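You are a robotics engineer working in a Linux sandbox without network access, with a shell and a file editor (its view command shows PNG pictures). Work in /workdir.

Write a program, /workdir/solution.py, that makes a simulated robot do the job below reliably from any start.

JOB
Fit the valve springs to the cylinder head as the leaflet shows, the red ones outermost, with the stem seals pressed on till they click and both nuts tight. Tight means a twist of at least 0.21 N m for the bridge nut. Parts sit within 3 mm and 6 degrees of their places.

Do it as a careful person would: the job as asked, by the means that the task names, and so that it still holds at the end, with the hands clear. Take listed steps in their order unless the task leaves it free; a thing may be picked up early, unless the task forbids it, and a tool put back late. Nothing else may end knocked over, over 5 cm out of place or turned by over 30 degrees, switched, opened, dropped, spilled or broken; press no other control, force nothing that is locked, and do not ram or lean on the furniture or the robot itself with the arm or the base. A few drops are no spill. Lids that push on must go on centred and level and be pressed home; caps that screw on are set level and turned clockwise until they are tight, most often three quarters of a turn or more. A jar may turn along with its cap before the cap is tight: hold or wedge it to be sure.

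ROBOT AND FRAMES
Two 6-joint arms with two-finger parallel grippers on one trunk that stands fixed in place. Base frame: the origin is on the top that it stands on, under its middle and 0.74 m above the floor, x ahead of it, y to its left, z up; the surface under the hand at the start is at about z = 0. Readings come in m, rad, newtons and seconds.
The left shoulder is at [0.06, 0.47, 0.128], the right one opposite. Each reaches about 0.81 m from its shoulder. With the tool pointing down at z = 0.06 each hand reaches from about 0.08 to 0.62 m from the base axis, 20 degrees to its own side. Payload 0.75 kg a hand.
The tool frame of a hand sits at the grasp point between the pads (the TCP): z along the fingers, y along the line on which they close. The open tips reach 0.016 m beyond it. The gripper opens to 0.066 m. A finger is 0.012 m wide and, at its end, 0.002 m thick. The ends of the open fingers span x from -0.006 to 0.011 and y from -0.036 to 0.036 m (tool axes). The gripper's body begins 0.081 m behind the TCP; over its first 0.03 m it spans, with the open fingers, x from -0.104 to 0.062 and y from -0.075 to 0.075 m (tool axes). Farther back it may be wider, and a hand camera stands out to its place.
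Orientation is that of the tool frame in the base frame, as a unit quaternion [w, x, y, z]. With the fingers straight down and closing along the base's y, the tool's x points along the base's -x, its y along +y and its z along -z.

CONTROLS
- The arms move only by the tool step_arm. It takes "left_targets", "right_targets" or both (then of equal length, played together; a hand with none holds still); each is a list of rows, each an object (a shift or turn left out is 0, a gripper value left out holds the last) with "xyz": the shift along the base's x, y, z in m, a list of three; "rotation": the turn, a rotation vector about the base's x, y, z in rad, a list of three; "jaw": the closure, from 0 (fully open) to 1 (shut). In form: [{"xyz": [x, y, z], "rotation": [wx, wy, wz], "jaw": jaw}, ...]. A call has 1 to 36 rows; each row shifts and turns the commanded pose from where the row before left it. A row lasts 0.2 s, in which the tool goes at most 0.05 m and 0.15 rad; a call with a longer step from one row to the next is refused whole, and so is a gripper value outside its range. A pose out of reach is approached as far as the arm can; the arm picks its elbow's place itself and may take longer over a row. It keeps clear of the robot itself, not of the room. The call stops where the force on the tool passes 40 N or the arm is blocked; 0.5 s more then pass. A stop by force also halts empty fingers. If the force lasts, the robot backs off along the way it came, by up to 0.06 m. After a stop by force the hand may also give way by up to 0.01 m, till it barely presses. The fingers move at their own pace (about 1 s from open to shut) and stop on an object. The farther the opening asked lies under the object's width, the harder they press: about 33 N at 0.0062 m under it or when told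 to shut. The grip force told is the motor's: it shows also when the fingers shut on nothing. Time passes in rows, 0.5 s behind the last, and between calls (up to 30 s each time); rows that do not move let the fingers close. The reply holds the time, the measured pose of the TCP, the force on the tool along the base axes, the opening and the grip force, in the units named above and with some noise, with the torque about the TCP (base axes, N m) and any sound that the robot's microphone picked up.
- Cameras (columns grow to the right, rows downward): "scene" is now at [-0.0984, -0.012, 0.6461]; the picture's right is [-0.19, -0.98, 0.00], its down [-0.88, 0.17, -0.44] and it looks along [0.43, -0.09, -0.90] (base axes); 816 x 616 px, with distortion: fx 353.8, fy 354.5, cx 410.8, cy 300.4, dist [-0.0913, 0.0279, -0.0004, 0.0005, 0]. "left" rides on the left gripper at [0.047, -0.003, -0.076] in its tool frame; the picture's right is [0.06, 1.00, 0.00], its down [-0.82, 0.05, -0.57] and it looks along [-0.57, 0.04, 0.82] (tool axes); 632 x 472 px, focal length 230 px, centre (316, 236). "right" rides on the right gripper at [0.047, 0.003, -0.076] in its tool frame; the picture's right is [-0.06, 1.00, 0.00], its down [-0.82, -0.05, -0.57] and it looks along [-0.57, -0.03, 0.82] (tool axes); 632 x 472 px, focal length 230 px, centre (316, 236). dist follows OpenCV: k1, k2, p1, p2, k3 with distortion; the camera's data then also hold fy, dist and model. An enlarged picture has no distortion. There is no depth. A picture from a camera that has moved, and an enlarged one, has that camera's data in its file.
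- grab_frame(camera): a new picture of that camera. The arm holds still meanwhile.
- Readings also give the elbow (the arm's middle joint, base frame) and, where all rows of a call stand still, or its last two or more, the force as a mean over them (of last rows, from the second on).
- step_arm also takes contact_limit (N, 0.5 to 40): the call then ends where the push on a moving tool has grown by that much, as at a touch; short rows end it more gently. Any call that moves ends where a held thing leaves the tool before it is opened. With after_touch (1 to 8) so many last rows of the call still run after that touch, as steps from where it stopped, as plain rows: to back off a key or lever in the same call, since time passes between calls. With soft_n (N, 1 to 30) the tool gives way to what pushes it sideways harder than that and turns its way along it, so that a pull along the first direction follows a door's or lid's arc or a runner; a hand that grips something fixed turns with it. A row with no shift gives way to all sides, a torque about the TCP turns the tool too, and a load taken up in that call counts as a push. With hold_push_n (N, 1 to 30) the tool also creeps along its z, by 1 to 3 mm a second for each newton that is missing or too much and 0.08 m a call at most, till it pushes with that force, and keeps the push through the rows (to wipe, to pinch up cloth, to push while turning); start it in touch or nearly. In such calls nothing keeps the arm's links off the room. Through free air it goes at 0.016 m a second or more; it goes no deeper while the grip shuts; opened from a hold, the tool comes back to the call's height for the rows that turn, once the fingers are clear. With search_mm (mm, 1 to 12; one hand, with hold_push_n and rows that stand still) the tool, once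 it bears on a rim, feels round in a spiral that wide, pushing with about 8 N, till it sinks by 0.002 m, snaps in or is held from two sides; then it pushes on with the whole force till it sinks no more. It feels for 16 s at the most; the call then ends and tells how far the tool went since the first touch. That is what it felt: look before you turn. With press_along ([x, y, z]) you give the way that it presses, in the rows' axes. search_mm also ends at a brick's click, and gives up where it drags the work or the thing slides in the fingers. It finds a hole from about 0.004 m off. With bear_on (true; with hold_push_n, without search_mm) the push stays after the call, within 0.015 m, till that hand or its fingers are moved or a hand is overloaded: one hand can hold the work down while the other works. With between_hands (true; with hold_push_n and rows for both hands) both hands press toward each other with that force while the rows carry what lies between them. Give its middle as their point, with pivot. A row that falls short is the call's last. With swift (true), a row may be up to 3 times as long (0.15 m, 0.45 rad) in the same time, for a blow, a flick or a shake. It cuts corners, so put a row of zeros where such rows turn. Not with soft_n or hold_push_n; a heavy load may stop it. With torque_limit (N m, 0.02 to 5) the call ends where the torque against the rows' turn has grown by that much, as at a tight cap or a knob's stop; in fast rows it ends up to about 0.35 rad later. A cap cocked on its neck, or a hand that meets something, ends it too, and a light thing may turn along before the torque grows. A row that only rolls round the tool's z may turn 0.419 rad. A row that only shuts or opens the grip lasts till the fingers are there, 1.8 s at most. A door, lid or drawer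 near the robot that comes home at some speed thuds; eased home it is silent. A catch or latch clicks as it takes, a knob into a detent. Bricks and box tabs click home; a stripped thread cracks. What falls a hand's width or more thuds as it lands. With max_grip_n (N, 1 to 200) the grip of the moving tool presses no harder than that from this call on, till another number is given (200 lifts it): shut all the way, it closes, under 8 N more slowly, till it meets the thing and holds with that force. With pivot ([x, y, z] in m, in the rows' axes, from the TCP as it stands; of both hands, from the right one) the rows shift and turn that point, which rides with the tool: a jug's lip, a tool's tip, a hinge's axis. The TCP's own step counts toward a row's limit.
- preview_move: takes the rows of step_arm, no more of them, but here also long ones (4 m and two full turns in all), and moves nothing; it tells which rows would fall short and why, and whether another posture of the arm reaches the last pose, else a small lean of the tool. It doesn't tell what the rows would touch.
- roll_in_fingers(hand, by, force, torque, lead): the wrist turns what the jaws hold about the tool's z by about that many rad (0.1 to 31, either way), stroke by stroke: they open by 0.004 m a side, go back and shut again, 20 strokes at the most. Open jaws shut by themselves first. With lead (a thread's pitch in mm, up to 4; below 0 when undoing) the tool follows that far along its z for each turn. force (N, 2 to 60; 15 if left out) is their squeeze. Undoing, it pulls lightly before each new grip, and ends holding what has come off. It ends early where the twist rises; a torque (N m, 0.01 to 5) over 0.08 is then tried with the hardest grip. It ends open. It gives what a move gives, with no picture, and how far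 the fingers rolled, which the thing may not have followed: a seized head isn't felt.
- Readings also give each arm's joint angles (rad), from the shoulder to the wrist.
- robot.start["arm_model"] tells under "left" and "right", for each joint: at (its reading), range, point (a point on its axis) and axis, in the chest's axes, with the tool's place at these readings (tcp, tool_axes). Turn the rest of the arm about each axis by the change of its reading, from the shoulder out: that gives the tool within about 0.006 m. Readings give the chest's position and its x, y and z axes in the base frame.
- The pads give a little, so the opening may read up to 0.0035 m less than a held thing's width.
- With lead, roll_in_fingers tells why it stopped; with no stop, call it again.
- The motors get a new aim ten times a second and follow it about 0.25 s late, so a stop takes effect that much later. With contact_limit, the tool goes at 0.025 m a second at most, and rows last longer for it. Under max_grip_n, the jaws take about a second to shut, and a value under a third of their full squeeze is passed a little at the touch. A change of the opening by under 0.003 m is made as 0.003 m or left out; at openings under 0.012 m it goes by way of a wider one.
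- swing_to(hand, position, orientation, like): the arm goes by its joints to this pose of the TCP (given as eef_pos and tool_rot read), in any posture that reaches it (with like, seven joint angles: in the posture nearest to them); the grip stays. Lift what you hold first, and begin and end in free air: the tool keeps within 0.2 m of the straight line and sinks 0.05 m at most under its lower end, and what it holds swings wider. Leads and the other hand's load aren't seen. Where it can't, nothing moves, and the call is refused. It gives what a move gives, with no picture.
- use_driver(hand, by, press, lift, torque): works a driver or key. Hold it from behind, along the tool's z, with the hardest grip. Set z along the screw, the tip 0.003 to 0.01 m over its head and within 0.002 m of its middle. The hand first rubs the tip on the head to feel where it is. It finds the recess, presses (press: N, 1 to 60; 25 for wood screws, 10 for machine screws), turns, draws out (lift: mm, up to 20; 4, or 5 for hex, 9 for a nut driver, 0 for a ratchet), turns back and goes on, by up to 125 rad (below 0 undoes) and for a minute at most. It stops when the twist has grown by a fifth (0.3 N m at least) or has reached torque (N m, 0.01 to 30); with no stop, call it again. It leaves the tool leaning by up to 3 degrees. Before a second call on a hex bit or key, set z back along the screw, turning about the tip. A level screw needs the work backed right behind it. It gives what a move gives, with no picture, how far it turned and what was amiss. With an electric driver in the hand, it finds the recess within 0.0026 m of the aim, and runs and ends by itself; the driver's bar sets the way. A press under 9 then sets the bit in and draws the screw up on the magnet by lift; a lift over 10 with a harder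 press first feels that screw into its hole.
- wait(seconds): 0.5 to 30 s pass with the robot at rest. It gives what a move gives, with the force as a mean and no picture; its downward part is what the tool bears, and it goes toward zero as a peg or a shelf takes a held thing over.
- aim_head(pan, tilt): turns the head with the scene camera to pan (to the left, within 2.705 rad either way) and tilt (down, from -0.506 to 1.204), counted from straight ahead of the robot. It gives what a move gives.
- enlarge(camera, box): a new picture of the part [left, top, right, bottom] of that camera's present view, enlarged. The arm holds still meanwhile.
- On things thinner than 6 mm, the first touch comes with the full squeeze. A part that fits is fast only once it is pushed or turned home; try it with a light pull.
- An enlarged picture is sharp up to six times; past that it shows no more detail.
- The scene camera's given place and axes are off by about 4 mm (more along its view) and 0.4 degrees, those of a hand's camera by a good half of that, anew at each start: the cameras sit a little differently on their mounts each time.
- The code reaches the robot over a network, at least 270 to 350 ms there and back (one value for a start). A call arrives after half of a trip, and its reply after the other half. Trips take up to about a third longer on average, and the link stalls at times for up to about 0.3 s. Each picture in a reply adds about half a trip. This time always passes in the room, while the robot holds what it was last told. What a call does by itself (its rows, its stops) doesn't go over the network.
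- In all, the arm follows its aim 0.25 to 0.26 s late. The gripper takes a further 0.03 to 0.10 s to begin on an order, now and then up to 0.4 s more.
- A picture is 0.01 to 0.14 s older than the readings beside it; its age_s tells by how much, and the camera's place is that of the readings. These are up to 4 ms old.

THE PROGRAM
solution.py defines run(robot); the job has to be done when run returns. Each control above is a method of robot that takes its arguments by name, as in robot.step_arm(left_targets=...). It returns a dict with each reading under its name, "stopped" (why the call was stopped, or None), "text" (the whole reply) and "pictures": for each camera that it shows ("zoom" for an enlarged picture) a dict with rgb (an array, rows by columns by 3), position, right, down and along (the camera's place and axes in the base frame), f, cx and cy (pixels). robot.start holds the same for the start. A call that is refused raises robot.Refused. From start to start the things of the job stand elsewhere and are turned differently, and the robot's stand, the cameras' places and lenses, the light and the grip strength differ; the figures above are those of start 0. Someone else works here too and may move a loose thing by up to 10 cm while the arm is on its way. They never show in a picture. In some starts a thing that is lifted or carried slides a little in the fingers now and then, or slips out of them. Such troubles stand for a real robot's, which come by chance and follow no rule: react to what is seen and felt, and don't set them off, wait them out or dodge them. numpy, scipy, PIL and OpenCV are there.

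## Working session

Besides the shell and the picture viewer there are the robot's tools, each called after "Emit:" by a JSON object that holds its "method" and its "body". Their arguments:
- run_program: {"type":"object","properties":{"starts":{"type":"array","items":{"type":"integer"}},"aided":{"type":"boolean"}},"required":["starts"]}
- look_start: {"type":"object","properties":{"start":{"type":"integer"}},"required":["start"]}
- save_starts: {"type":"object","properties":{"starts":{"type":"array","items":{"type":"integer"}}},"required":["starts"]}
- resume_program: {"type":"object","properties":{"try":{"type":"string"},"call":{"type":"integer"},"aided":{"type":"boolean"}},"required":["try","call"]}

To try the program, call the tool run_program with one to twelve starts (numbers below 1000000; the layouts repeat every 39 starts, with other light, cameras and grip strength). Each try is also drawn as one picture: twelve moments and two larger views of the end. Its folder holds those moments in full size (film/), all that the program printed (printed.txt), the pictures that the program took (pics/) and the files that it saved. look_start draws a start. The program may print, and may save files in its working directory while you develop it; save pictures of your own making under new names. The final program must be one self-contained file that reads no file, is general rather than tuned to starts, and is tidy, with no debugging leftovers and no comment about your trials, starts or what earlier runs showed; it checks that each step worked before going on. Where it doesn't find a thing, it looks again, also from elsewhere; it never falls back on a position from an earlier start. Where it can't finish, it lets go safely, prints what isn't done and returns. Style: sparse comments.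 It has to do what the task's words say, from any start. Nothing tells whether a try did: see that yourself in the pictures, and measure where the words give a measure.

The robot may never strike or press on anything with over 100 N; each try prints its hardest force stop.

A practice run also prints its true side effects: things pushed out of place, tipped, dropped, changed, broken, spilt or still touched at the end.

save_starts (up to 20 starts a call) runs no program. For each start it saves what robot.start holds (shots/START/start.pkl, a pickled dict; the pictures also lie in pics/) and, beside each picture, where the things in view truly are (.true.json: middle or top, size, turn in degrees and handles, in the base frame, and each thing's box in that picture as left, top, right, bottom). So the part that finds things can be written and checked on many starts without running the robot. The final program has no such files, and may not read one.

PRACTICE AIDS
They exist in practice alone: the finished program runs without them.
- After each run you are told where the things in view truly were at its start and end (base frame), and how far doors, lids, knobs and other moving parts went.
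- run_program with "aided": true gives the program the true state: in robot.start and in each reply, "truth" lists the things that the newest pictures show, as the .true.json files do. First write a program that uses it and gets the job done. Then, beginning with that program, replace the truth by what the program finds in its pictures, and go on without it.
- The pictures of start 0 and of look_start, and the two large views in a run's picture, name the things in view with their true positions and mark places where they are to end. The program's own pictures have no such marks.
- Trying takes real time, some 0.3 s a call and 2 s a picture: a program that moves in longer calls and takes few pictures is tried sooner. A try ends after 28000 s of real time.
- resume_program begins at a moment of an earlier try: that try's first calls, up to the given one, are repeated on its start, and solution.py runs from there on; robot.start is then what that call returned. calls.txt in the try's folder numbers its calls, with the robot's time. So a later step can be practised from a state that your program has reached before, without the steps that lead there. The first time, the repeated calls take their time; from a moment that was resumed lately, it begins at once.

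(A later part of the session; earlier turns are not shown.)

```bash
cd /workdir && cat src/d_chart.py src/z_dev.py; sed -n 250,443p src/b_vision.py
```

```text
# ---------------------------------------------------------------- where things and cameras truly are

SHOULDER = {"left": np.array([0.06, 0.47, 0.128]), "right": np.array([0.06, -0.47, 0.128])}
UPPER_ARM, UPPER_BEND, FOREARM, HAND = 0.30585, 0.19596, 0.3, 0.1997


def forward(side, joints):
    q = np.moveaxis(joints, -1, 0)
    upper = about(UP, q[0]) @ about(EY, q[1] + UPPER_BEND)
    fore = about(UP, q[0]) @ about(EY, q[1] + q[2])
    tool = fore @ about(UP, q[3]) @ about(EY, q[4]) @ about(UP, q[5])
    return frame(tool, SHOULDER[side] + upper[..., 2] * UPPER_ARM + fore[..., 2] * FOREARM + tool[..., 2] * HAND)


def backward(side, pose):
    """Joint angles with the elbow up; out of reach the arm is stretched."""
    x, y, z = np.moveaxis(pose[..., :3, 3] - pose[..., :3, 2] * HAND - SHOULDER[side], -1, 0)
    elbow = np.arccos(((x * x + y * y + z * z - UPPER_ARM ** 2 - FOREARM ** 2) / (2 * UPPER_ARM * FOREARM)).clip(-1, 1))
    lean = np.arctan2(np.hypot(x, y), z) - np.arctan2(FOREARM * np.sin(elbow), UPPER_ARM + FOREARM * np.cos(elbow))
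    swing = np.arctan2(y, x)
    w = about(EY, -lean - elbow) @ about(UP, -swing) @ pose[..., :3, :3]
    return np.stack([swing, lean - UPPER_BEND, elbow + UPPER_BEND, np.arctan2(w[..., 1, 2], w[..., 0, 2]),
                     np.arccos(w[..., 2, 2].clip(-1, 1)), np.arctan2(w[..., 2, 1], -w[..., 2, 0])], -1)


class Chart:
    """One running estimate of the joints' offsets, the scene camera's error and the fixtures' places."""

    def __init__(self):
        offsets = np.array([1, 1, 1, 2, 2, 3]) * DEG
        doubts = {"left": offsets, "right": offsets, "scene": np.repeat((6 * MM, 0.4 * DEG), 3)}
        doubts.update({fixture: (0.03, 0.03, 0.1) for fixture in (HEAD, LEAFLET) + BOARDS})
        ends = np.cumsum([len(doubt) for doubt in doubts.values()])
        self.slots = {key: slice(end - len(doubt), end) for (key, doubt), end in zip(doubts.items(), ends)}
        self.doubt = np.diag(np.concatenate(list(doubts.values())) ** 2)
        self.state = np.zeros(len(self.doubt))
        self.known = []

    def __getitem__(self, key):
        return self.state[self.slots[key]]

    def place(self, fixture):
        x, y, yaw = self[fixture]
        return frame(turn(UP * yaw), (x, y, fixture.height))

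    def enter(self, fixture, pose):
        slot = self.slots[fixture]
        self.state[slot] = *pose[:2, 3], heading(pose)
        self.doubt[slot], self.doubt[:, slot] = 0, 0
        self.doubt[slot, slot] = np.diag([0.03, 0.03, 0.1]) ** 2
        self.known += [fixture] * (fixture not in self.known)

    def solids(self):
        return ROOM + [solid.at(self.place(fixture)) for fixture in self.known for solid in fixture.solids]

    def learn(self, fixture, camera, seen, information):
        """Takes in a sighting; camera() gives the camera's pose under the present estimate."""
        relative, start = inv(camera()) @ seen, self.state.copy()
        noise = inv(information + spread(0.05, 0.5)) + inv(spread(0.5 * MM, 0.003))

        def miss(state):
            self.state = state
            return twist(camera() @ relative, self.place(fixture))

        state = start
        for _ in range(2):
            error = miss(state)
            slope = np.transpose([(miss(state + 1e-6 * step) - error) / 1e-6 for step in np.eye(len(state))])
            gain = self.doubt @ slope.T @ inv(slope @ self.doubt @ slope.T + noise)
            state = start - gain @ (error + slope @ (start - state))
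        self.state, self.doubt = state, self.doubt - gain @ slope @ self.doubt
        self.doubt = (self.doubt + self.doubt.T) / 2

    def loosen(self, side, fixture):
        """Allows for offsets that change with the posture, and for boards that shift."""
        slot = self.slots[side]
        self.doubt[slot, slot] += np.diag([0.5, 0.7, 0.7, 1, 1, 1]) ** 2 * 1e-6
        if fixture is not HEAD:
            slot = self.slots[fixture]
            self.doubt[slot, slot] += np.diag([MM, MM, 0.005]) ** 2


# ---------------------------------------------------------------- finding things

SURE, LIKELY = 0.18, 0.05
LEVEL = np.diag(1 / np.array([0.03, 0.03, 1e-4, 1e-4, 1e-4, 0.2]) ** 2)


def from_above(shots, pixel_size):
    """Joins pictures from one spot into a view straight down on the table."""
    eye, size = shots[0].eye, (int(1.36 / pixel_size), int(0.88 / pixel_size))
    centre = (0.68 - eye[1]) / pixel_size, (0.74 - eye[0]) / pixel_size
    rgb, weight = np.zeros(size[::-1] + (3,), np.uint8), np.zeros(size[::-1], np.float32)
    for shot in shots:
        view = shot.redrawn(np.c_[-EY, -EX, -UP], eye[2] / pixel_size, centre, size)
        share = np.minimum(cv2.distanceTransform(view.clear, cv2.DIST_L2, 3), 60)
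        rgb, weight = cv2.blendLinear(rgb, view.rgb, weight, share), weight + share
    view.rgb = rgb
    view.clear = cv2.erode((weight > 0.5).astype(np.uint8), np.ones((9, 9)))
    return view


def locate(view, fixture, around, span):
    """A fixture's place in a view from above, and how well it agrees."""
    coarse, fine = view.scaled(2.2 * MM), view.scaled(0.8 * MM)
    poses = [frame(turn(UP * a * DEG), (*around, fixture.height)) for a in range(-30, 31, 2)]
    found = []
    for _, pose in sweep(coarse, fixture.rough, poses, int(span / 0.0022), 0.8, True)[:3]:
        poses = [pose @ frame(turn(UP * a * DEG)) for a in (-1, 0, 1)]
        pose = sweep(fine, fixture.shape, poses, 14, 1.0, True)[0][1]
        pose, _ = fit(fine, fixture.shape, pose, (4, 3, 2), LEVEL)
        found.append((agreement(fine, fixture.shape, pose, 2), pose))
    return max(found, key=lambda item: item[0])


def judged(view, close, kind, pose):
    merit = agreement(close, kind.detail, pose) * explained(close, kind.detail, pose, kind.hull)
    return Part(kind, pose, merit * (filled(view, kind.shape, pose) if kind.shape.tint else 1))


def close_up(shot, kind, point):
    native = norm(point - shot.eye) * (unit(point - shot.eye) @ shot.pose[:3, 2]) ** 1.5 / shot.f
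    return shot.facing(point, max(kind.detail.grain, 0.7 * native), (1.5 if isinstance(kind, Spring) else 1.3) * kind.size)


def recognise(shot, kind, poses, span, solids, tries):
    """The part that best explains the picture, starting from these poses and up to span beside them."""
    view = shot.facing(np.mean([pose[:3, 3] for pose in poses], 0), kind.pixel, span + 1.3 * kind.size)
    solids = [solid for solid in solids if solid.gap(poses[0][:3, 3]) < 0.08]
    tried, found = [], []

    def refined(pose):
        close, part = close_up(shot, kind, pose[:3, 3]), Part(kind, pose)
        for solid in solids:
            if solid.may_hide(part, shot.eye):
                close.hide(solid.corners, 2)
        return [judged(view, close, kind, fit(close, kind.detail, variant, (4, 2.5, 2, 1.5, 1.5), spread(0.006, 0.2))[0])
                for variant in kind.variants(view, close, pose)]

    def rank(part):
        return part.merit * (1.15 if abs(np.sin(2 * angle(part.pose[:3, 2], UP))) < 0.15 else 1)

    for _, pose in itertools.chain.from_iterable(
            sweep(view, kind.shape, some, int(span / kind.pixel), level=span > 0.03) for some in (poses[:1], poses)):
        if len(tried) >= tries or any(part.merit > kind.certain for part in found):
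            break
        if not any(kind.alike(pose, other) and norm(view.pixels(pose[:3, 3]) - view.pixels(other[:3, 3])) < 8 for other in tried):
            tried.append(pose)
            found += refined(pose)
    best = max(found, key=rank)
    return best if best.merit > kind.certain else max([best] + refined(best.pose), key=rank)


def rested(part, solids, shifts, doubt):
    """The shift, of those given, that best lets the part lie on what is there."""
    hull = part.hull[::2]
    near = [solid for solid in solids if solid.gap(part.middle) < part.kind.size + norm(shifts).max()]
    gaps = gap_to(near, hull + shifts[:, None]).min(1)
    below = gap_to(near, np.r_[part.middle[:2], hull[:, 2].min()] + shifts)
    return shifts[(abs(gaps) / (0.3 * MM) + below.clip(0) / (2 * MM) + (norm(shifts) / doubt) ** 2).argmin()]


def spot(view, kind):
    """Where in the view a part of this kind most likely lies: by its colour and by edges that run all ways."""
    blur = 0.7 * kind.radius * view.f / view.eye[2]
    ways = view.slopes[..., 1:] * view.clear[..., None]
    both = cv2.GaussianBlur(np.dstack([norm(ways), ways]), (0, 0), blur)
    mark = both[..., 0] - norm(both[..., 1:])
    if kind.shape.tint:
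        blot = view.blot(kind.shape.tint, 7)
        mark *= cv2.GaussianBlur(blot, (0, 0), blur) - cv2.GaussianBlur(blot, (0, 0), 2.5 * blur)
    return np.array(np.unravel_index(mark.argmax(), mark.shape)[::-1]) if mark.max() > 0.02 else None


def lying_about(view, coarse, kind, solids, count):
    """Up to count parts of this kind in a view from above; each is then left out of the coarse view."""
    found, rest = [], coarse.copy()
    for _ in range(count + 5):
        pixel = spot(rest, kind)
        if pixel is None or sum(part.merit > SURE for part in found) >= count:
            break
        line = rest.at_height(pixel, np.arange(0.13, -0.003, -0.002)[:, None])
        point = line[(gap_to(solids, line - UP * kind.top) < 0).argmax()]
        part = recognise(view, kind, [frame(rot, point) for rot in kind.guesses(rest.ray(pixel))], kind.span, solids, 4)
        along = np.arange(-30, 31)[:, None] * MM * unit(part.middle - view.eye)
        part.pose = shifted(part.pose, rested(part, solids, along, 8 * MM))
        rest.hide(point + circle(12) * kind.radius)
        if part.merit > LIKELY and all(norm(part.middle - other.middle) > kind.top for other in found):
            found.append(part)
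            rest.hide(part.hull, 2)
    found = sorted(found, key=lambda part: -part.merit)[:count]
    for part in found:
        coarse.hide(part.hull, 2)
        view.hide(part.hull)
    return found


# ================================================================ development wrapper
import io, os, pickle, time, traceback
np.set_printoptions(precision=2, suppress=True, linewidth=200)
Part.__repr__ = lambda p: "%s %.2f [%.1f %.1f %.1f] t%.0f" % (p.kind.name, p.merit, *p.middle * 1e3, angle(p.pose[:3, 2], UP) / DEG)
_LOG = open("log.txt", "w", buffering=1)
_D = {"n": 0, "clock": 0, "t0": time.time(), "calls": [], "truth": [], "k": 0}
_NAMED = {k: v for k, v in dict(HEAD=HEAD, LEAFLET=LEAFLET, B0=BOARDS[0], B1=BOARDS[1], SEAL=SEAL, RED=RED, BLUE=BLUE, RETAINER=RETAINER, NUT=NUT, BRIDGE=BRIDGE).items()}


def note(*a):
    print("%4d %5.0f" % (_D["n"], _D["clock"]), *a, file=_LOG)


def truth(name, near):
    c = [t for t in _D["truth"] if all(w in t["name"] for w in name.split()) and (name == "bridge") == (t["name"] == "spring bridge")]
    if c: t = min(c, key=lambda t: norm(t["centre"] - near)); note("  TRUTH", t["name"], t["centre"], "tilt", t["tilt"])


def draw(tag, shot, shape, pose, crop=None):
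    os.makedirs("dr", exist_ok=True)
    _, px, _ = drawn(shot, shape, pose)
    im = np.ascontiguousarray(shot.rgb[..., ::-1]); ok = shot.sample(shot.clear, px)[0] > 0
    if crop:
        c = (px.max(0) + px.min(0)) / 2; h = max(np.ptp(px, axis=0) / [4 / 3, 1]) / 2 * 1.5; k = max(min(180 / h, 4), 0.5)
        M = np.array([[k, 0, 240 - k * c[0]], [0, k, 180 - k * c[1]]]); im = cv2.warpAffine(im, M, (480, 360), flags=cv2.INTER_CUBIC); px = px * k + M[:, 2]
    im = (255 * (im / 255.) ** 0.75).astype("u1")
    for u, o in zip(px, ok):
        if abs(u).max() < 5000: cv2.circle(im, tuple((u * 16).round().astype(int).tolist()), 6, (255, 0, 255) if o else (128, 128, 128), -1, cv2.LINE_AA, 4)
    _D["k"] += 1
    cv2.imwrite("dr/%04d_%03d_%s.jpg" % (_D["n"], _D["k"] % 1000, tag), im, [cv2.IMWRITE_JPEG_QUALITY, 88])


class _Robot:
    def __init__(s, robot):
        s.r, s.start, s.Refused = robot, robot.start, robot.Refused

    def __getattr__(s, name):
        def call(**kw):
            _D["n"] += 1
            try:
                r = getattr(s.r, name)(**kw)
            except s.Refused as e:
                note("   REFUSED", name, e); raise
            _D["clock"] = r.get("clock", _D["clock"]); _D["last"] = r
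            if "truth" in r: _D["truth"] = r["truth"]
            _D["calls"].append((_D["n"], name, kw, {k: v for k, v in r.items() if k != "pictures"}))
            if name in ("step_arm", "roll_in_fingers", "wait"):
                h = kw.get("hand") or ("left" if "left_targets" in kw else "right"); rows = kw.get(h + "_targets", [])
                opts = {k: v for k, v in kw.items() if "targets" not in k}
                d = np.sum([x.get("xyz", (0, 0, 0)) for x in rows], 0) * 1e3
                head = r["text"].split("clock")[0].strip().replace("\n", " ")
                tail = {k: v for k, v in r.items() if not k.startswith(("left", "right", "chest", "head ")) and k not in ("text", "pictures", "truth", "stopped", "clock", "stops so far")} or ""
                note("      >", name[:4], h[0], len(rows), np.round(d, 1), *[x["jaw"] for x in rows[:1] if "jaw" in x], opts or "", "pos", np.array(r[h + "_eef_pos"]) * 1e3, "F", np.array(r[h + "_wrist_force"]), "w %.1f" % (r[h + "_grip_width"] * 1e3), r["stopped"] or "", head[:300], tail)
            return r
        return call


class _Pick(pickle.Pickler):
    def persistent_id(s, o):
        if isinstance(o, _Robot): return "robot"
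        for k, v in _NAMED.items():
            if o is v: return k
        if isinstance(o, type) and o.__name__ in globals() and globals()[o.__name__] is o and o.__module__ == __name__: return "class:" + o.__name__


def checkpoint(job, name, **extra):
    with open("cp_%s.pkl" % name, "wb") as f: _Pick(f, 2).dump((job, _D["n"], extra))
    note("=== checkpoint", name, "call", _D["n"], "real %.0f" % (time.time() - _D["t0"]))


def keep(tag, shot, *rest):
    os.makedirs("keep", exist_ok=True); _D["k"] += 1
    with open("keep/%04d_%03d_%s.pkl" % (_D["n"], _D["k"] % 1000, tag), "wb") as f:
        _Pick(f, 2).dump((int(shot.rgb.sum(dtype=np.int64)), shot.f, shot.centre, shot.pose, cv2.imencode(".png", shot.clear)[1], _D["truth"], rest))


def restore(path, robot):
    class U(pickle.Unpickler):
        def persistent_load(s, k): return robot if k == "robot" else globals()[k[6:]] if k.startswith("class:") else _NAMED[k]
    job, _D["n"], extra = U(open(path, "rb")).load()
    return job, extra


_final_run = globals().get("run")


def run(robot):
    try:
        (globals().get("experiment") or _final_run)(_Robot(robot))
    except Exception:
        note(traceback.format_exc()); print(traceback.format_exc()[-700:])
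    finally:
        note("end real %.0f cpu %.0f" % (time.time() - _D["t0"], time.process_time()), "rss", __import__("resource").getrusage(0).ru_maxrss // 1024)
        pickle.dump(_D["calls"], open("calls.pkl", "wb"))
    """Several shapes, each at its offset."""
    tint = None

    def __init__(self, pieces):
        self.pieces = pieces

    def edges(self, eye):
        found = [(shape.edges(eye - at), at) for shape, at in self.pieces]
        return np.vstack([e[0] + at for e, at in found]), np.vstack([e[1] for e, _ in found])


def drawn(shot, shape, pose):
    """The shape's edge points in the room, their pixels and their normals in the picture."""
    points, tangents = shape.edges(carry(inv(pose), shot.eye))
    points = carry(pose, points)
    pixels = shot.pixels(points)
    along = unit(shot.pixels(points + 1e-5 * tangents @ pose[:3, :3].T) - pixels)
    return points, pixels, along[:, ::-1] * (-1, 1)


def doubled(normals):
    return np.c_[normals[:, 0] ** 2 - normals[:, 1] ** 2, 2 * normals[:, 0] * normals[:, 1]]


def rim(pixels):
    """Which points lie on the outline, and the way out from each of them."""
    ways = circle(32)[:, :2]
    reach = pixels @ ways.T
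    reach -= reach.max(0)
    outer = reach.max(1) > -0.01 * np.ptp(pixels, axis=0).max()
    return outer, ways[reach.argmax(1)[outer]]


def trace(shot, pixels, normals, reach):
    """For each edge point, how far off the picture's edge lies and how plain that is."""
    pace = max(0.5, reach / 10)
    steps = np.arange(-reach - pace, reach + 1.1 * pace, pace)
    grid = pixels[:, None] + steps[:, None] * normals[:, None]
    slopes = shot.sample(shot.slopes, grid)
    plain = np.einsum("nsk,nk->ns", slopes[..., 1:], doubled(normals))
    power = np.sqrt(slopes[..., 0] * (1 + plain).clip(0))
    before, middle, after = power[:, :-2], power[:, 1:-1], power[:, 2:]
    merit = ((middle >= before) & (middle > after) & (plain[:, 1:-1] > 0.25)) * plain[:, 1:-1] \
        * np.sqrt(middle) * np.exp(-1.5 * (steps[1:-1] / reach) ** 2)
    best = np.arange(len(pixels)), merit.argmax(1)
    bend = np.minimum(before[best] + after[best] - 2 * middle[best], -1e-6)
    offset = steps[1:-1][best[1]] + pace * (0.5 * (before[best] - after[best]) / bend).clip(-1, 1)
    in_view = shot.sample(shot.clear, grid).all(1)
    return offset, plain[:, 1:-1][best] * (merit[best] > 0) * in_view, in_view


def pulled(shot, pose, points, normals, offset, trust, scale, prior, expected):
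    """One robust step that moves the points' pixels by their offsets; gives the pose and its information."""
    local = (points - shot.eye) @ shot.pose[:3, :3]
    by_shift = np.c_[normals, -(normals * local[:, :2]).sum(1) / local[:, 2]] * shot.f / local[:, 2:]
    by_shift = by_shift @ shot.pose[:3, :3].T
    slope = np.c_[by_shift, np.cross(points - pose[:3, 3], by_shift)]
    step, pull = np.zeros(6), prior @ twist(expected, pose)
    for ease in (3, 2, 1, 1, 1):
        weight = trust / (1 + ((offset - slope @ step) / (scale * ease)) ** 2)
        weight *= min(1, 30 / (weight.sum() + 1e-9)) / scale ** 2
        information = slope.T @ (slope * weight[:, None])
        step = np.linalg.solve(information + prior, slope.T @ (weight * offset) + pull)
    return twisted(pose, step), information


def fit(shot, shape, pose, reaches, prior=spread(0.03, 0.6), expected=None):
    """Draws the shape's edges onto those of the picture; gives the pose and its information."""
    expected = pose if expected is None else expected
    for reach in reaches:
        points, pixels, normals = drawn(shot, shape, pose)
        offset, plain, _ = trace(shot, pixels, normals, reach)
        pose, information = pulled(shot, pose, points, normals, offset, plain, max(0.45, reach / 4), prior, expected)
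    return pose, information


class Patch:
    """The part of a picture that a mask marks, for shapes to be drawn onto."""

    def __init__(self, shot, mask):
        inside = mask.astype(np.uint8)
        gaps = [cv2.distanceTransform(side, cv2.DIST_L2, 5).clip(0, 99) for side in (1 - inside, inside)]
        beyond = cv2.GaussianBlur(gaps[0] - gaps[1], (0, 0), 0.8)
        clear = cv2.erode(shot.clear, np.ones((5, 5)), borderValue=0)
        self.shot, self.field = shot, np.dstack([beyond, clear, *np.gradient(beyond)[::-1]])
        border = np.argwhere((inside - cv2.erode(inside, np.ones((3, 3)))) * clear)[:, ::-1]
        self.border = border[::len(border) // 350 + 1]

    def at(self, pixels):
        """How far the pixels lie beyond the patch, whether they are in view, and the way out."""
        field = self.shot.sample(self.field, pixels)[0]
        return field[:, 0], field[:, 1] > 0.9, unit(field[:, 2:])

    def fit_outline(self, shape, pose):
        shot, expected = self.shot, pose
        for scale in (4, 3, 3, 2, 2, 1.5, 1.5, 1):
            corners = carry(pose, shape.hull)
            order = cv2.convexHull(shot.pixels(corners).astype(np.float32), returnPoints=False)[:, 0]
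            corners = corners[np.r_[order, order[0]]]
            way = np.r_[0, np.cumsum(norm(np.diff(shot.pixels(corners), axis=0)))]
            points = np.transpose([np.interp(np.linspace(0, way[-1], 80, False), way, column) for column in corners.T])
            pixels = shot.pixels(points)
            normals = unit(np.roll(pixels, -1, 0) - np.roll(pixels, 1, 0))[:, ::-1] * (1, -1)
            beyond, clear, out = self.at(pixels)
            trust = (out * normals).sum(1).clip(0) * clear * self.at(pixels - beyond[:, None] * normals)[1]
            pose, _ = pulled(shot, pose, points, normals, -beyond, trust, scale, spread(0.015, 0.4), expected)
        return pose

    def fit_wire(self, coil, pose, scales):
        """Draws a coil's wire onto the patch; gives a score and the pose."""
        if len(self.border) < 20:
            return 0, pose
        shot, expected, (beyond, _, out) = self.shot, pose, self.at(self.border)
        border = self.border - out * beyond[:, None]
        for scale in scales:
            core = carry(pose, coil.core)
            pixels, radius = shot.pixels(core), coil.wire * shot.f / norm(core - shot.eye)
            gap, nearest = cKDTree(pixels).query(border)
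            normals = unit(border - pixels[nearest])
            beyond, clear, away = self.at(pixels)
            beyond += 0.6 * radius
            bare = (beyond > 0) & clear
            offset = np.r_[gap - radius[nearest], beyond[bare]]
            trust = np.r_[0.1 + ((normals * out).sum(1) > 0), np.ones(bare.sum())]
            pose, _ = pulled(shot, pose, np.r_[core[nearest], core[bare]], np.r_[normals, -away[bare]],
                             offset, trust, scale, spread(0.015, 0.8), expected)
        return np.sum(1 / (1 + offset ** 2)) - bare.sum(), pose


def agreement(shot, shape, pose, reach=1.5):
    """The share of the shape's edges in view that the picture shows, in the direction that fares worst."""
    _, pixels, normals = drawn(shot, shape, pose)
    offset, plain, in_view = trace(shot, pixels, normals, reach)
    weights = (normals @ circle(12)[:6, :2].T) ** 2 * in_view[:, None]
    return ((plain * np.exp(-(offset / reach) ** 2)) @ weights / (weights.sum(0) + 3 + 0.04 * in_view.sum())).min()


def nearby(eye, pose, tilts, depths):
    """The pose tilted by these degrees about its x and y, and moved by these mm away from the eye."""
    rots = turn([(a * DEG, b * DEG, 0) for a in tilts for b in tilts])
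    return np.concatenate([shifted(pose @ frame(rots), unit(pose[:3, 3] - eye) * depth * MM) for depth in depths])


def sweep(shot, shape, poses, span, blur=1.0, level=False, colour=1.5):
    """Slides each pose across the picture by up to span pixels; gives (score, pose), best first."""
    ways = cv2.GaussianBlur(shot.ridges * shot.clear[..., None], (0, 0), blur)
    layers = [ways[..., 0], ways[..., 1]]
    if shape.tint and colour:
        layers.append(cv2.GaussianBlur(shot.blot(shape.tint, 7), (0, 0), blur))
    padded = np.pad(layers, ((0, 0), (2 * span + 1,) * 2, (2 * span + 1,) * 2))
    windows = np.lib.stride_tricks.sliding_window_view(padded, (2 * span + 1,) * 2, (1, 2))
    grid = np.arange(-span, span + 1) / max(span, 1)
    far = 0.05 * (grid[:, None] ** 2 + grid ** 2)

    def summed(layer, pixels, weights):
        u, v = (pixels.round().astype(int) + span + 1).clip(0, np.array(windows.shape[2:0:-1]) - 1).T
        return np.tensordot(weights.astype(np.float32), windows[layer, v, u], 1)

    drawings = [drawn(shot, shape, pose)[1:] for pose in poses]
    usual, found = np.mean([len(pixels) for pixels, _ in drawings]), []
    for pose, (pixels, normals) in zip(poses, drawings):
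        score = (sum(summed(k, pixels, doubled(normals)[:, k]) for k in (0, 1)) - 0.15 * len(pixels)) / usual - far
        if shape.tint and colour:
            outer, out = rim(pixels)
            beside = np.r_[pixels[outer] - 2 * out, pixels[outer] + 2 * out]
            score += summed(2, beside, np.repeat((colour, -colour), len(out)) / len(out))
        v, u = np.unravel_index(score.argmax(), score.shape)
        here = shot.pixels(pose[:3, 3])
        there = here + (u - span, v - span)
        if level:
            pose = frame(pose[:3, :3], shot.at_height(there, pose[2, 3]))
        else:
            swing = frame(shortest_turn(shot.ray(here), shot.ray(there)))
            pose = shifted(swing @ shifted(pose, -shot.eye), shot.eye)
        found.append((score[v, u], pose))
    return sorted(found, key=lambda item: -item[0])


def explained(shot, shape, pose, hull):
    """The share of the picture's edges within the part's outline that the shape accounts for."""
    _, pixels, normals = drawn(shot, shape, pose)
    stroke = normals[:, ::-1] * (-1, 1) * 0.6 * shape.gap * shot.f / norm(pose[:3, 3] - shot.eye)
    lines = np.ones(shot.clear.shape, np.uint8)
    cv2.polylines(lines, np.stack([pixels - stroke, pixels + stroke], 1).round().astype(np.int32), False, 0)
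    weight = shot.slopes[..., 0] ** 0.5 * norm(shot.slopes[..., 1:]) ** 2 * shot.covered(carry(pose, hull), 3)
    near = np.exp(-(cv2.distanceTransform(lines, cv2.DIST_L2, 3) / 2.5) ** 2)
    return (weight * near).sum() / (weight.sum() + 1e-6)


def filled(shot, shape, pose):
    """How far the shape's outline and the patch of its colour are the same."""
    inside, blot = shot.covered(carry(pose, shape.hull)), shot.blot(shape.tint, 7)
    near = cv2.dilate(inside, np.ones((15, 15)))
    return (blot * inside).sum() / (np.maximum(blot * near, inside).sum() + 1e-6)
```

```bash
cd /workdir && sed -n 1,250p src/b_vision.py; cat src/a_geom.py; ls; cat replay.py; cat dv.py; cat lv.sh sm.sh
```

```text
# ---------------------------------------------------------------- pictures

# hue, its tolerance and the least saturation
TINTS = {"green": (136, 16, 0.42), "red": (2, 14, 0.35), "blue": (208, 14, 0.52),
         "brass": (52, 22, 0.14), "orange": (27, 11, 0.42)}


class Shot:
    """A picture with its lens and its place in the room."""

    def __init__(self, rgb, f, centre, pose):
        self.rgb, self.f, self.centre, self.pose = rgb, f, np.array(centre), pose
        self.clear = np.ones(rgb.shape[:2], np.uint8)

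    @classmethod
    def of(cls, picture):
        axes = Rotation.from_matrix(np.c_[picture["right"], picture["down"], picture["along"]])
        return cls(picture["rgb"], picture["f"], (picture["cx"] - 0.5, picture["cy"] - 0.5),
                   frame(axes.as_matrix(), picture["position"]))

    @property
    def eye(self):
        return self.pose[:3, 3]

    def pixels(self, points):
        p = (points - self.eye) @ self.pose[:3, :3]
        return p[..., :2] / np.maximum(p[..., 2:], 5 * MM) * self.f + self.centre

    def ray(self, pixel):
        return unit(self.pose[:3, :3] @ np.r_[(pixel - self.centre) / self.f, 1])

    def at_height(self, pixel, z):
        ray = self.ray(pixel)
        return self.eye + ray * (z - self.eye[2]) / ray[2]

    def box(self, points):
        """The smallest part of the picture, of the picture's shape, that shows these points."""
        size = np.array(self.rgb.shape[1::-1])
        pixels = self.pixels(points).clip(0, size)
        half = size / 2 * np.clip((np.ptp(pixels, axis=0) / size).max(), 1 / 6, 0.99)
        middle = ((pixels.min(0) + pixels.max(0)) / 2).clip(half, size - half)
        return np.r_[middle - half, middle + half].clip(0).tolist()

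    def hide(self, points, margin=0):
        """Leaves the part of the picture that these points cover out of all fits."""
        hull = cv2.convexHull(self.pixels(points).clip(-2e4, 2e4).round().astype(np.int32))
        cv2.fillConvexPoly(self.clear, hull, 0)
        if margin:
            cv2.polylines(self.clear, [hull], True, 0, 2 * int(margin) + 1)

    def copy(self, masks=True):
        shot = copy.copy(self)
        shot.clear = self.clear.copy() if masks else np.ones_like(self.clear)
        return shot

    def covered(self, points, margin=0):
        rest = self.copy(masks=False)
        rest.hide(points, margin)
        return self.clear * (1 - rest.clear)

    def redrawn(self, rot, f, centre, size):
        """What another lens at the same spot would show."""
        def lens(f, c):
            return np.array([[f, 0, c[0]], [0, f, c[1]], [0, 0, 1]])

        warp = lens(f, centre) @ rot.T @ self.pose[:3, :3] @ np.linalg.inv(lens(self.f, self.centre))
        rgb = cv2.GaussianBlur(self.rgb, (0, 0), 0.4 * self.f / f) if self.f > 1.3 * f else self.rgb
        shot = Shot(cv2.warpPerspective(rgb, warp, size, borderMode=cv2.BORDER_REPLICATE),
                    f, centre, frame(rot, self.eye))
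        shot.clear = cv2.warpPerspective(self.clear, warp, size, flags=cv2.INTER_NEAREST)
        return shot

    def scaled(self, pixel_size):
        k = self.eye[2] / pixel_size / self.f
        return self.redrawn(self.pose[:3, :3], self.f * k, self.centre * k,
                            (int(self.rgb.shape[1] * k), int(self.rgb.shape[0] * k)))

    def facing(self, point, pixel_size, half):
        rot = shortest_turn(self.pose[:3, 2], point - self.eye) @ self.pose[:3, :3]
        half = int(half / pixel_size)
        return self.redrawn(rot, norm(point - self.eye) / pixel_size, (half, half), (2 * half + 1,) * 2)

    @cached_property
    def slopes(self):
        """The colour gradient's square, and its direction as a doubled angle (0 in grain)."""
        smooth = cv2.GaussianBlur(self.rgb.astype(np.float32), (0, 0), 0.8)
        gx, gy = (cv2.Sobel(smooth, -1, a, 1 - a, scale=1 / 8) for a in (1, 0))
        xx, xy, yy = (np.einsum("ijk,ijk->ij", a, b) for a, b in ((gx, gx), (gx, gy), (gy, gy)))
        power = xx + yy
        grain = 4 * np.median(power[::3, ::3]) + 2
        return np.dstack([power, (xx - yy) / (power + grain), 2 * xy / (power + grain)])

    @cached_property
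    def ridges(self):
        """The gradient's direction where it is steeper than round about."""
        power = self.slopes[..., 0]
        return self.slopes[..., 1:] * (power / (cv2.GaussianBlur(power, (0, 0), 2) + 1) - 0.6).clip(0, 1.3)[..., None]

    def tint(self, name, pale=False):
        """How far each pixel has this colour; if pale, any will do that stands out well from the rest."""
        hue, width, least = TINTS[name]
        smooth = cv2.GaussianBlur(self.rgb.astype(np.float32), (0, 0), 0.8)
        h, s, v = cv2.split(cv2.cvtColor(smooth + 5, cv2.COLOR_RGB2HSV))
        alike = np.clip(3 - 2 * abs((h - hue + 180) % 360 - 180) / width, 0, 1)
        strong = (s - least) / 0.12
        if pale:
            strong = np.maximum(strong, (s * v - 36 - 0.7 * np.percentile(alike * s * v, 60)) / 12)
        return alike * np.clip(strong + 0.5, 0, 1) * self.clear

    def blot(self, name, gap, pale=False):
        """The patches of this colour, with gaps of so many pixels closed."""
        disc = cv2.getStructuringElement(cv2.MORPH_ELLIPSE, (int(gap) | 1,) * 2)
        mask = cv2.morphologyEx(self.tint(name, pale), cv2.MORPH_CLOSE, disc) > 0.4
        return ndimage.binary_fill_holes(mask).astype(np.float32)

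    def sample(self, layer, pixels):
        u, v = (np.ascontiguousarray(np.atleast_2d(pixels[..., k]), np.float32) for k in (0, 1))
        return cv2.remap(layer, u, v, cv2.INTER_LINEAR)


def distinct(points, tangents, eye, gap):
    """Thins edges out where several of them fall together for this eye."""
    rays = unit(points - eye)
    across = unit(np.cross(rays, tangents))
    off, along = (norm(eye) * ways @ rays.T for ways in (across, np.cross(across, rays)))
    crowd = (np.exp(-(off / (0.3 * MM)) ** 2) * (1 - abs(along) / gap).clip(0)).sum(1)
    kept = np.arange(len(points)) * 0.618 % 1 < 1.2 / crowd
    return points[kept], tangents[kept]


class Wire:
    """Straight edges, given by their ends in mm."""
    tint = None

    def __init__(self, lines, gap):
        points, tangents = [], []
        for a, b in np.array(lines) * MM:
            count = max(1, round(norm(b - a) / gap))
            points += [a + (b - a) * (k + 0.5) / count for k in range(count)]
            tangents += [unit(b - a)] * count
        self.points, self.tangents = np.array(points), np.array(tangents)

    def edges(self, eye):
        return self.points, self.tangents


class Lathe:
    """A body of revolution about z, given by its outline (radius, height) in mm."""

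    def __init__(self, outline, tint=None, gap=1.5 * MM, foot=0):
        self.outline, self.tint, self.gap = (np.array(outline) + (0, foot)) * MM, tint, gap
        self.radius, self.top = self.outline.max(0)
        self.bottom = self.outline[:, 1].min()
        self.size = np.hypot(self.radius, self.top)
        self.grain = self.size / 100
        self.hull = np.vstack([circle(24) * r + UP * z for r, z in self.outline])
        matter = np.zeros(self.cells(self.outline).max(0)[::-1] + 3, np.uint8)
        self.matter = cv2.erode(cv2.fillPoly(matter, [self.cells(self.outline)], 1), np.ones((3, 3)))
        self.views = {}

    def cells(self, outline):
        return ((outline - (0, self.bottom)) * 1e4 + (0, 1)).round().astype(np.int32)

    def holds(self, points):
        col, row = np.moveaxis(self.cells(np.stack([norm(points[..., :2]), points[..., 2]], -1)), -1, 0)
        return self.matter[row.clip(0, len(self.matter) - 1), col.clip(0, self.matter.shape[1] - 1)] > 0

    def shown(self, points, tangents, eye):
        points, tangents = np.vstack(points), np.vstack(tangents)
        rays = points[:, None] + unit(eye - points)[:, None] * (np.linspace(0.09, 1, 36) ** 2 * 0.04)[:, None]
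        free = ~self.holds(rays).any(1)
        return distinct(points[free], tangents[free], eye, self.gap)

    def seen_from(self, eye):
        points, tangents = [], []
        for (r, z), (r2, z2) in zip(self.outline, np.roll(self.outline, -1, 0)):
            if r > 0:
                ring = circle(int(2 * np.pi * r / self.gap))
                points.append(ring * r + UP * z)
                tangents.append(np.cross(UP, ring))
            if r == r2 and z2 > z + self.gap and eye[0] > r > 0:
                heights = np.arange(z + self.gap / 2, z2, self.gap)[:, None]
                for side in (-1, 1):
                    points.append(turn(UP * side * np.arccos(r / eye[0])) @ EX * r + UP * heights)
                    tangents.append(UP + 0 * heights)
        return self.shown(points, tangents, eye)

    def edges(self, eye):
        key = round(angle(eye, UP) / (2 * DEG)), round(np.log(norm(eye)) * 4)
        if key not in self.views:
            self.views[key] = self.seen_from(turn(EY * key[0] * 2 * DEG) @ UP * np.exp(key[1] / 4))
        rot = turn(UP * np.arctan2(eye[1], eye[0]))
        return tuple(a @ rot.T for a in self.views[key])


class Coil(Lathe):
    """A spring: two end rings and the wire between them."""
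    RING = [(10.5, 16.9), (12.3, 16.9), (13, 17.6), (13, 19.3), (12.3, 20), (10.5, 20), (9.8, 19.3), (9.8, 17.6)]
    mean, wire, pitch = 11.4 * MM, 1.55 * MM, 7.45 * MM

    def __init__(self, tint):
        super().__init__(self.RING, tint, 2 * MM)
        end = self.top - self.wire
        self.core = np.vstack([self.helix(np.linspace(-end, end, 220))]
                              + [circle(44) * self.mean + UP * z for z in (-end, end)])

    def helix(self, z):
        phase = z / self.pitch * 2 * np.pi
        return np.c_[self.mean * np.cos(phase), self.mean * np.sin(phase), z]

    def holds(self, points):
        x, y, z = np.moveaxis(points, -1, 0)
        beside = (z - self.pitch * (np.arctan2(y, x) / (2 * np.pi) - 0.5)) % self.pitch - self.pitch / 2
        in_wire = (np.hypot(np.hypot(x, y) - self.mean, beside) < 0.9 * self.wire) & (abs(z) < self.top - self.wire)
        return in_wire | super().holds(np.stack([x, y, abs(z)], -1))

    def edges(self, eye):
        ring = circle(32)
        points = [ring * r + UP * z * end for r, z in self.outline[2:7] for end in (-1, 1)]
        tangents = [np.cross(UP, ring)] * len(points)
        core = self.helix(np.linspace(-1, 1, 150) * (self.top - 3 * self.wire))
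        along = unit(np.cross(UP, core) + UP * self.pitch / (2 * np.pi))
        aside = unit(np.cross(along, eye - core)) * self.wire
        return self.shown(points + [core + aside, core - aside], tangents + [along, along], eye)


class Block:
    """A box with upright holes; its half sizes and its holes (y, radius) in mm."""

    def __init__(self, half, holes=(), tint=None, gap=4 * MM):
        self.half, self.tint, self.gap = np.array(half) * MM, tint, gap
        corners = np.array(list(itertools.product((-1, 1), repeat=3)))
        self.hull, self.size = corners * self.half, norm(self.half)
        self.grain = self.size / 300
        self.sides = [(a + b, Wire([(a * half, b * half)], gap))
                      for a, b in itertools.combinations(corners, 2) if (a != b).sum() == 1]
        self.holes = [(y * MM, r * MM) for y, r in holes]

    def edges(self, eye):
        found = [wire.edges(eye) for side, wire in self.sides if (side * eye > 2 * self.half).any()]
        for y, r in self.holes:
            ring = circle(int(12 * r / self.gap))
            found.append((ring * r + (0, y, np.sign(eye[2]) * self.half[2]), np.cross(UP, ring)))
        return tuple(np.vstack(column) for column in zip(*found))


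class Group:
    """Several shapes, each at its offset."""
"""Fits stem seals, springs, retainers, bridge and nuts to the cylinder head."""
import copy
import itertools
from contextlib import suppress
from functools import cache, cached_property

import cv2
import numpy as np
from scipy import ndimage
from scipy.spatial import cKDTree
from scipy.spatial.transform import Rotation

MM = 0.001
DEG = np.pi / 180
EX, EY, UP = np.eye(3)
DOWN = np.diag([-1.0, 1.0, -1.0])


# ---------------------------------------------------------------- geometry

def norm(v):
    return np.linalg.norm(v, axis=-1)


def unit(v):
    return v / (norm(v)[..., None] + 1e-12)


def turn(vector):
    return Rotation.from_rotvec(vector).as_matrix()


def turn_vector(rot):
    return Rotation.from_matrix(rot).as_rotvec()


def about(axis, angles):
    return turn(np.multiply.outer(angles, axis))


def frame(rot=np.eye(3), pos=(0, 0, 0)):
    pose = np.zeros(np.broadcast_shapes(np.shape(rot)[:-2], np.shape(pos)[:-1]) + (4, 4))
    pose[..., :3, :3], pose[..., :3, 3], pose[..., 3, 3] = rot, pos, 1
    return pose


def inv(pose):
    return np.linalg.inv(pose)


def carry(pose, points):
    if pose.ndim > 2:
        return points @ pose[:, :3, :3].swapaxes(1, 2) + pose[:, None, :3, 3]
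    return np.asarray(points) @ pose[:3, :3].T + pose[:3, 3]


def shifted(pose, by):
    return frame(pose[..., :3, :3], pose[..., :3, 3] + by)


def heading(pose):
    return np.arctan2(pose[1, 0], pose[0, 0])


def angle(a, b):
    return np.arccos(np.clip(unit(a) @ unit(b), -1, 1))


def shortest_turn(a, b):
    normal = np.cross(a, b)
    if norm(normal) < 1e-9:
        normal = np.cross(a, (0.6, 0.64, 0.48))
    return turn(unit(normal) * angle(a, b))


def axis_frame(axis, pos):
    return frame(shortest_turn(UP, axis), pos)


def twist(goal, pose):
    """Shift and turn that take pose to goal."""
    return np.r_[goal[:3, 3] - pose[:3, 3], turn_vector(goal[:3, :3] @ pose[:3, :3].T)]


def twisted(pose, by):
    return frame(turn(by[3:]) @ pose[:3, :3], pose[:3, 3] + by[:3])


def circle(count):
    a = np.arange(count) * 2 * np.pi / count
    return np.c_[np.cos(a), np.sin(a), 0 * a]


def spread(shift, rotation):
    """Information matrix of a pose that is known to within these errors."""
    return np.diag(np.r_[np.ones(3) / shift, np.ones(3) / rotation] ** 2)
an1.py
an2.py
build.py
cal.py
cal_head.py
dm.py
dv.py
ed.py
exp
kin.py
lg.py
lv.sh
mont.py
old
pics
py
replay.py
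runs
shots
sm.sh
solution.py
src
start0
tmp
truth.py
# replay.py RUNGLOB [all] : re-runs the kept rechecks and compares with the truth
from dv import *
def nearest(truth,kind,p):
    c=[x for x in truth if all(w in x['name'] for w in kind.name.split())]
    return min(c,key=lambda x:norm(x['centre']-p)) if c else None
def one(f):
    shot,truth,part,poses,span,solids=kept(f); b=Bench.__new__(Bench); b.solids=lambda but=None:solids
    old=part.pose; t=time.time(); got=[]
    globals()['note']=lambda *a:None
    import dv; dv.note=lambda *a:None; dv.draw=lambda tag,sh,shape,pose,c:got.append((sh,pose))
    b.recheck(shot,part,poses,span,-1); dt=time.time()-t
    tt=nearest(truth,part.kind,part.middle); tilt=angle(part.pose[:3,2],UP)/DEG
    if tt is None: return f,part,None,0,dt,got[-1],shot.f,None
    d=abs(tilt-tt['tilt']); d=min(d,abs(180-tilt-tt['tilt'])) if part.kind.either_way else d
    return f,part,(part.middle-tt['centre'])*1e3,d,dt,got[-1],shot.f,tt['tilt']
if __name__=='__main__':
    import multiprocessing as mp
    fs=sorted(glob.glob('runs/%s*/keep/*recheck.pkl'%sys.argv[1])); mode=sys.argv[2] if len(sys.argv)>2 else 'zoom'
    for r in set(f.split('/keep/')[0] for f in fs): index(r)
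    fs=[f for f in fs if mode=='all' or (unp(f)[1]>260)==(mode=='zoom')]
    def job(f):
        f,part,e,d,dt,(sh,pose),ff,tt=one(f); bad=e is None or d>4 or abs(e[2])>2.5 or norm(e)>16
        im=show(sh.facing(pose[:3,3],part.kind.size/110,part.kind.size*1.4),[(part.kind.detail,pose)],1.3,dot=12,gamma=0.75) if bad or part.merit<SURE else None
        return f,repr(part),part.kind.name,part.merit,e,d,dt,ff,tt,bad,im
    with mp.Pool(2) as P: R=P.map(job,fs,4)
    ims=[]; by={}
    for f,s,name,merit,e,d,dt,ff,tt,bad,im in R:
        if im is not None:
            print(len(ims),f[5:-12].replace('_start','/').replace('/keep',''),s,'true t',tt,'err',None if e is None else e.round(1),'f%.0f'%ff,'BAD' if bad else ''); cv2.putText(im,str(len(ims)),(4,16),0,0.6,(0,255,255),2); ims.append(im)
        if not bad: by.setdefault(name,[]).append((merit,*e,d,dt))
    for k,v in by.items(): v=np.array(v); print(k,len(v),'merit min %.2f med %.2f'%(v[:,0].min(),np.median(v[:,0])),'err',v[:,1:4].mean(0).round(1),v[:,1:4].std(0).round(1),'tilt %.1f max %.1f'%(v[:,4].mean(),v[:,4].max()),'%.1fs'%v[:,5].mean())
    if ims: mont(ims[:24],'tmp/m.png',6,300)
# development helpers around the sources
import sys,glob,time; sys.path.insert(0,'/workdir')
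from lg import *
for _f in sorted(glob.glob('/workdir/src/[a-y]_*.py')): exec(compile(open(_f).read(),_f,'exec'))
def note(*a): print(*a)
def draw(*a): pass
np.set_printoptions(precision=3,suppress=True,linewidth=170)
def qm(q): return Rotation.from_quat([q[1],q[2],q[3],q[0]]).as_matrix()
def toolpose(r,h): return frame(qm(r[h+'_tool_rot']),r[h+'_eef_pos'])
def show(shot,items,k=1,crop=None,gamma=1,im=None,dot=10):
    im=cv2.resize((255*(shot.rgb[...,::-1]/255.)**gamma).astype('u1'),None,fx=k,fy=k,interpolation=cv2.INTER_CUBIC); al=[]
    for j,(shape,pose) in enumerate(items):
        _,px,_=drawn(shot,shape,pose); ok=shot.sample(shot.clear,px)[0]>0; al.append(px)
        for u,o in zip((px+0.5)*k-0.5,ok):
            if abs(u).max()<5000: cv2.circle(im,tuple((u*16).round().astype(int).tolist()),dot,[(255,0,255),(0,255,255),(255,255,0)][j%3] if o else (128,128,128),-1,cv2.LINE_AA,4)
    if crop:
        px=np.vstack(al)*k; c=(px.max(0)+px.min(0))/2; h=max(np.ptp(px,axis=0)/[4/3,1])/2*crop
        im=cv2.getRectSubPix(im,(int(h*8/3),int(2*h)),tuple(map(float,c)))
    return im
def bundle(make,g,free,obs,reaches,sig=None,prior=spread(0.02,0.3)):
    """obs: list of [shots-with-args, pose]; make(g,arg)->shape.  Parameters by numeric slopes at the matched points."""
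    g0=dict(g); P0=[o[1] for o in obs]
    for reach in reaches:
        nf=len(free); N=nf+6*len(obs); H=np.zeros((N,N)); b=np.zeros(N); med=[]; cache={}
        def mk(k,arg):
            if (k,arg) not in cache: cache[k,arg]=make(g if k is None else {**g,k:g[k]+0.02},arg)
            return cache[k,arg]
        for i,(shots,pose) in enumerate(obs):
            for shot,arg in shots:
                pts,px,n=drawn(shot,mk(None,arg),pose); off,pl,_=trace(shot,px,n,reach); J=np.zeros((len(px),N))
                for j,k in enumerate(free):
                    p2,_,_=drawn(shot,mk(k,arg),pose); d=p2[np.argmin(norm(pts[:,None]-p2[None]),1)]-pts if len(p2)!=len(pts) else p2-pts
                    d[norm(d)>0.08*MM]=0; J[:,j]=((shot.pixels(pts+d)-px)*n).sum(1)/0.02
                for j in range(6):
                    J[:,nf+6*i+j]=((shot.pixels(carry(twisted(pose,np.eye(6)[j]*1e-5)@inv(pose),pts))-px)*n).sum(1)/1e-5
                s=max(0.4,reach/4); w=pl/(1+(off/s)**2)/s**2; H+=J.T@(J*w[:,None]); b+=J.T@(w*off); med+=list(abs(off[pl>0]))
            sl=slice(nf+6*i,nf+6*i+6); H[sl,sl]+=prior; b[sl]+=prior@twist(P0[i],pose)
        for j,k in enumerate(free):
            s=(sig or {}).get(k,1.0); H[j,j]+=1/s**2; b[j]+=(g0[k]-g[k])/s**2
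        x=np.linalg.solve(H,b); g={**g,**{k:g[k]+x[j] for j,k in enumerate(free)}}
        for i,o in enumerate(obs): o[1]=twisted(o[1],x[nf+6*i:nf+6*i+6])
    print('med %.2f'%np.median(med),{k:round(float(g[k]),2) for k in free})
    return g
def keep(*a): pass
def checkpoint(*a,**k): pass
NAMED=dict(HEAD=HEAD, LEAFLET=LEAFLET, B0=BOARDS[0], B1=BOARDS[1], SEAL=SEAL, RED=RED, BLUE=BLUE, RETAINER=RETAINER, NUT=NUT, BRIDGE=BRIDGE, robot=None)
Part.__repr__ = lambda p: "%s %.2f [%.1f %.1f %.1f] t%.0f" % (p.kind.name, p.merit, *p.middle * 1e3, angle(p.pose[:3, 2], UP) / DEG)
class U(pickle.Unpickler):
    def persistent_load(s,k): return globals()[k[6:]] if k.startswith('class:') else NAMED[k]
def unp(f): return U(open(f,'rb')).load()
import os
def index(run):
    f=run+'/index.pkl'
    if not os.path.exists(f): pickle.dump({int(cv2.imread(p).sum(dtype=np.int64)):p for p in glob.glob(run+'/pics/*.png')},open(f,'wb'))
    return pickle.load(open(f,'rb'))
def kept(f):
    key,ff,c,pose,clear,truth,rest=unp(f); shot=Shot(cv2.imread(index(f.split('/keep/')[0])[key])[...,::-1].copy(),ff,c,pose); shot.clear=cv2.imdecode(clear,0)
    return (shot,truth)+tuple(rest)
#!/bin/bash
# lv.sh RUN_startK lo hi [width]
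awk -v a=$2 -v b=$3 '$1>=a && $1<=b' runs/$1/log.txt | grep -v checkpoint | sed -E "s/\(\{'stops so far.*//; s/'press_along': \[0, 0, -1\]//; s/ +/ /g; s/\[ /[/g" | cut -c1-${4:-170}
#!/bin/bash
# sm.sh RUN_startK : condensed log
grep -E "#####|TROUBLE|TRUTH|  grip|rest cost|fitting cost|end real|REFUSED|Error|force stop|blocked|found" runs/$1/log.txt | cut -c1-${2:-150}
```

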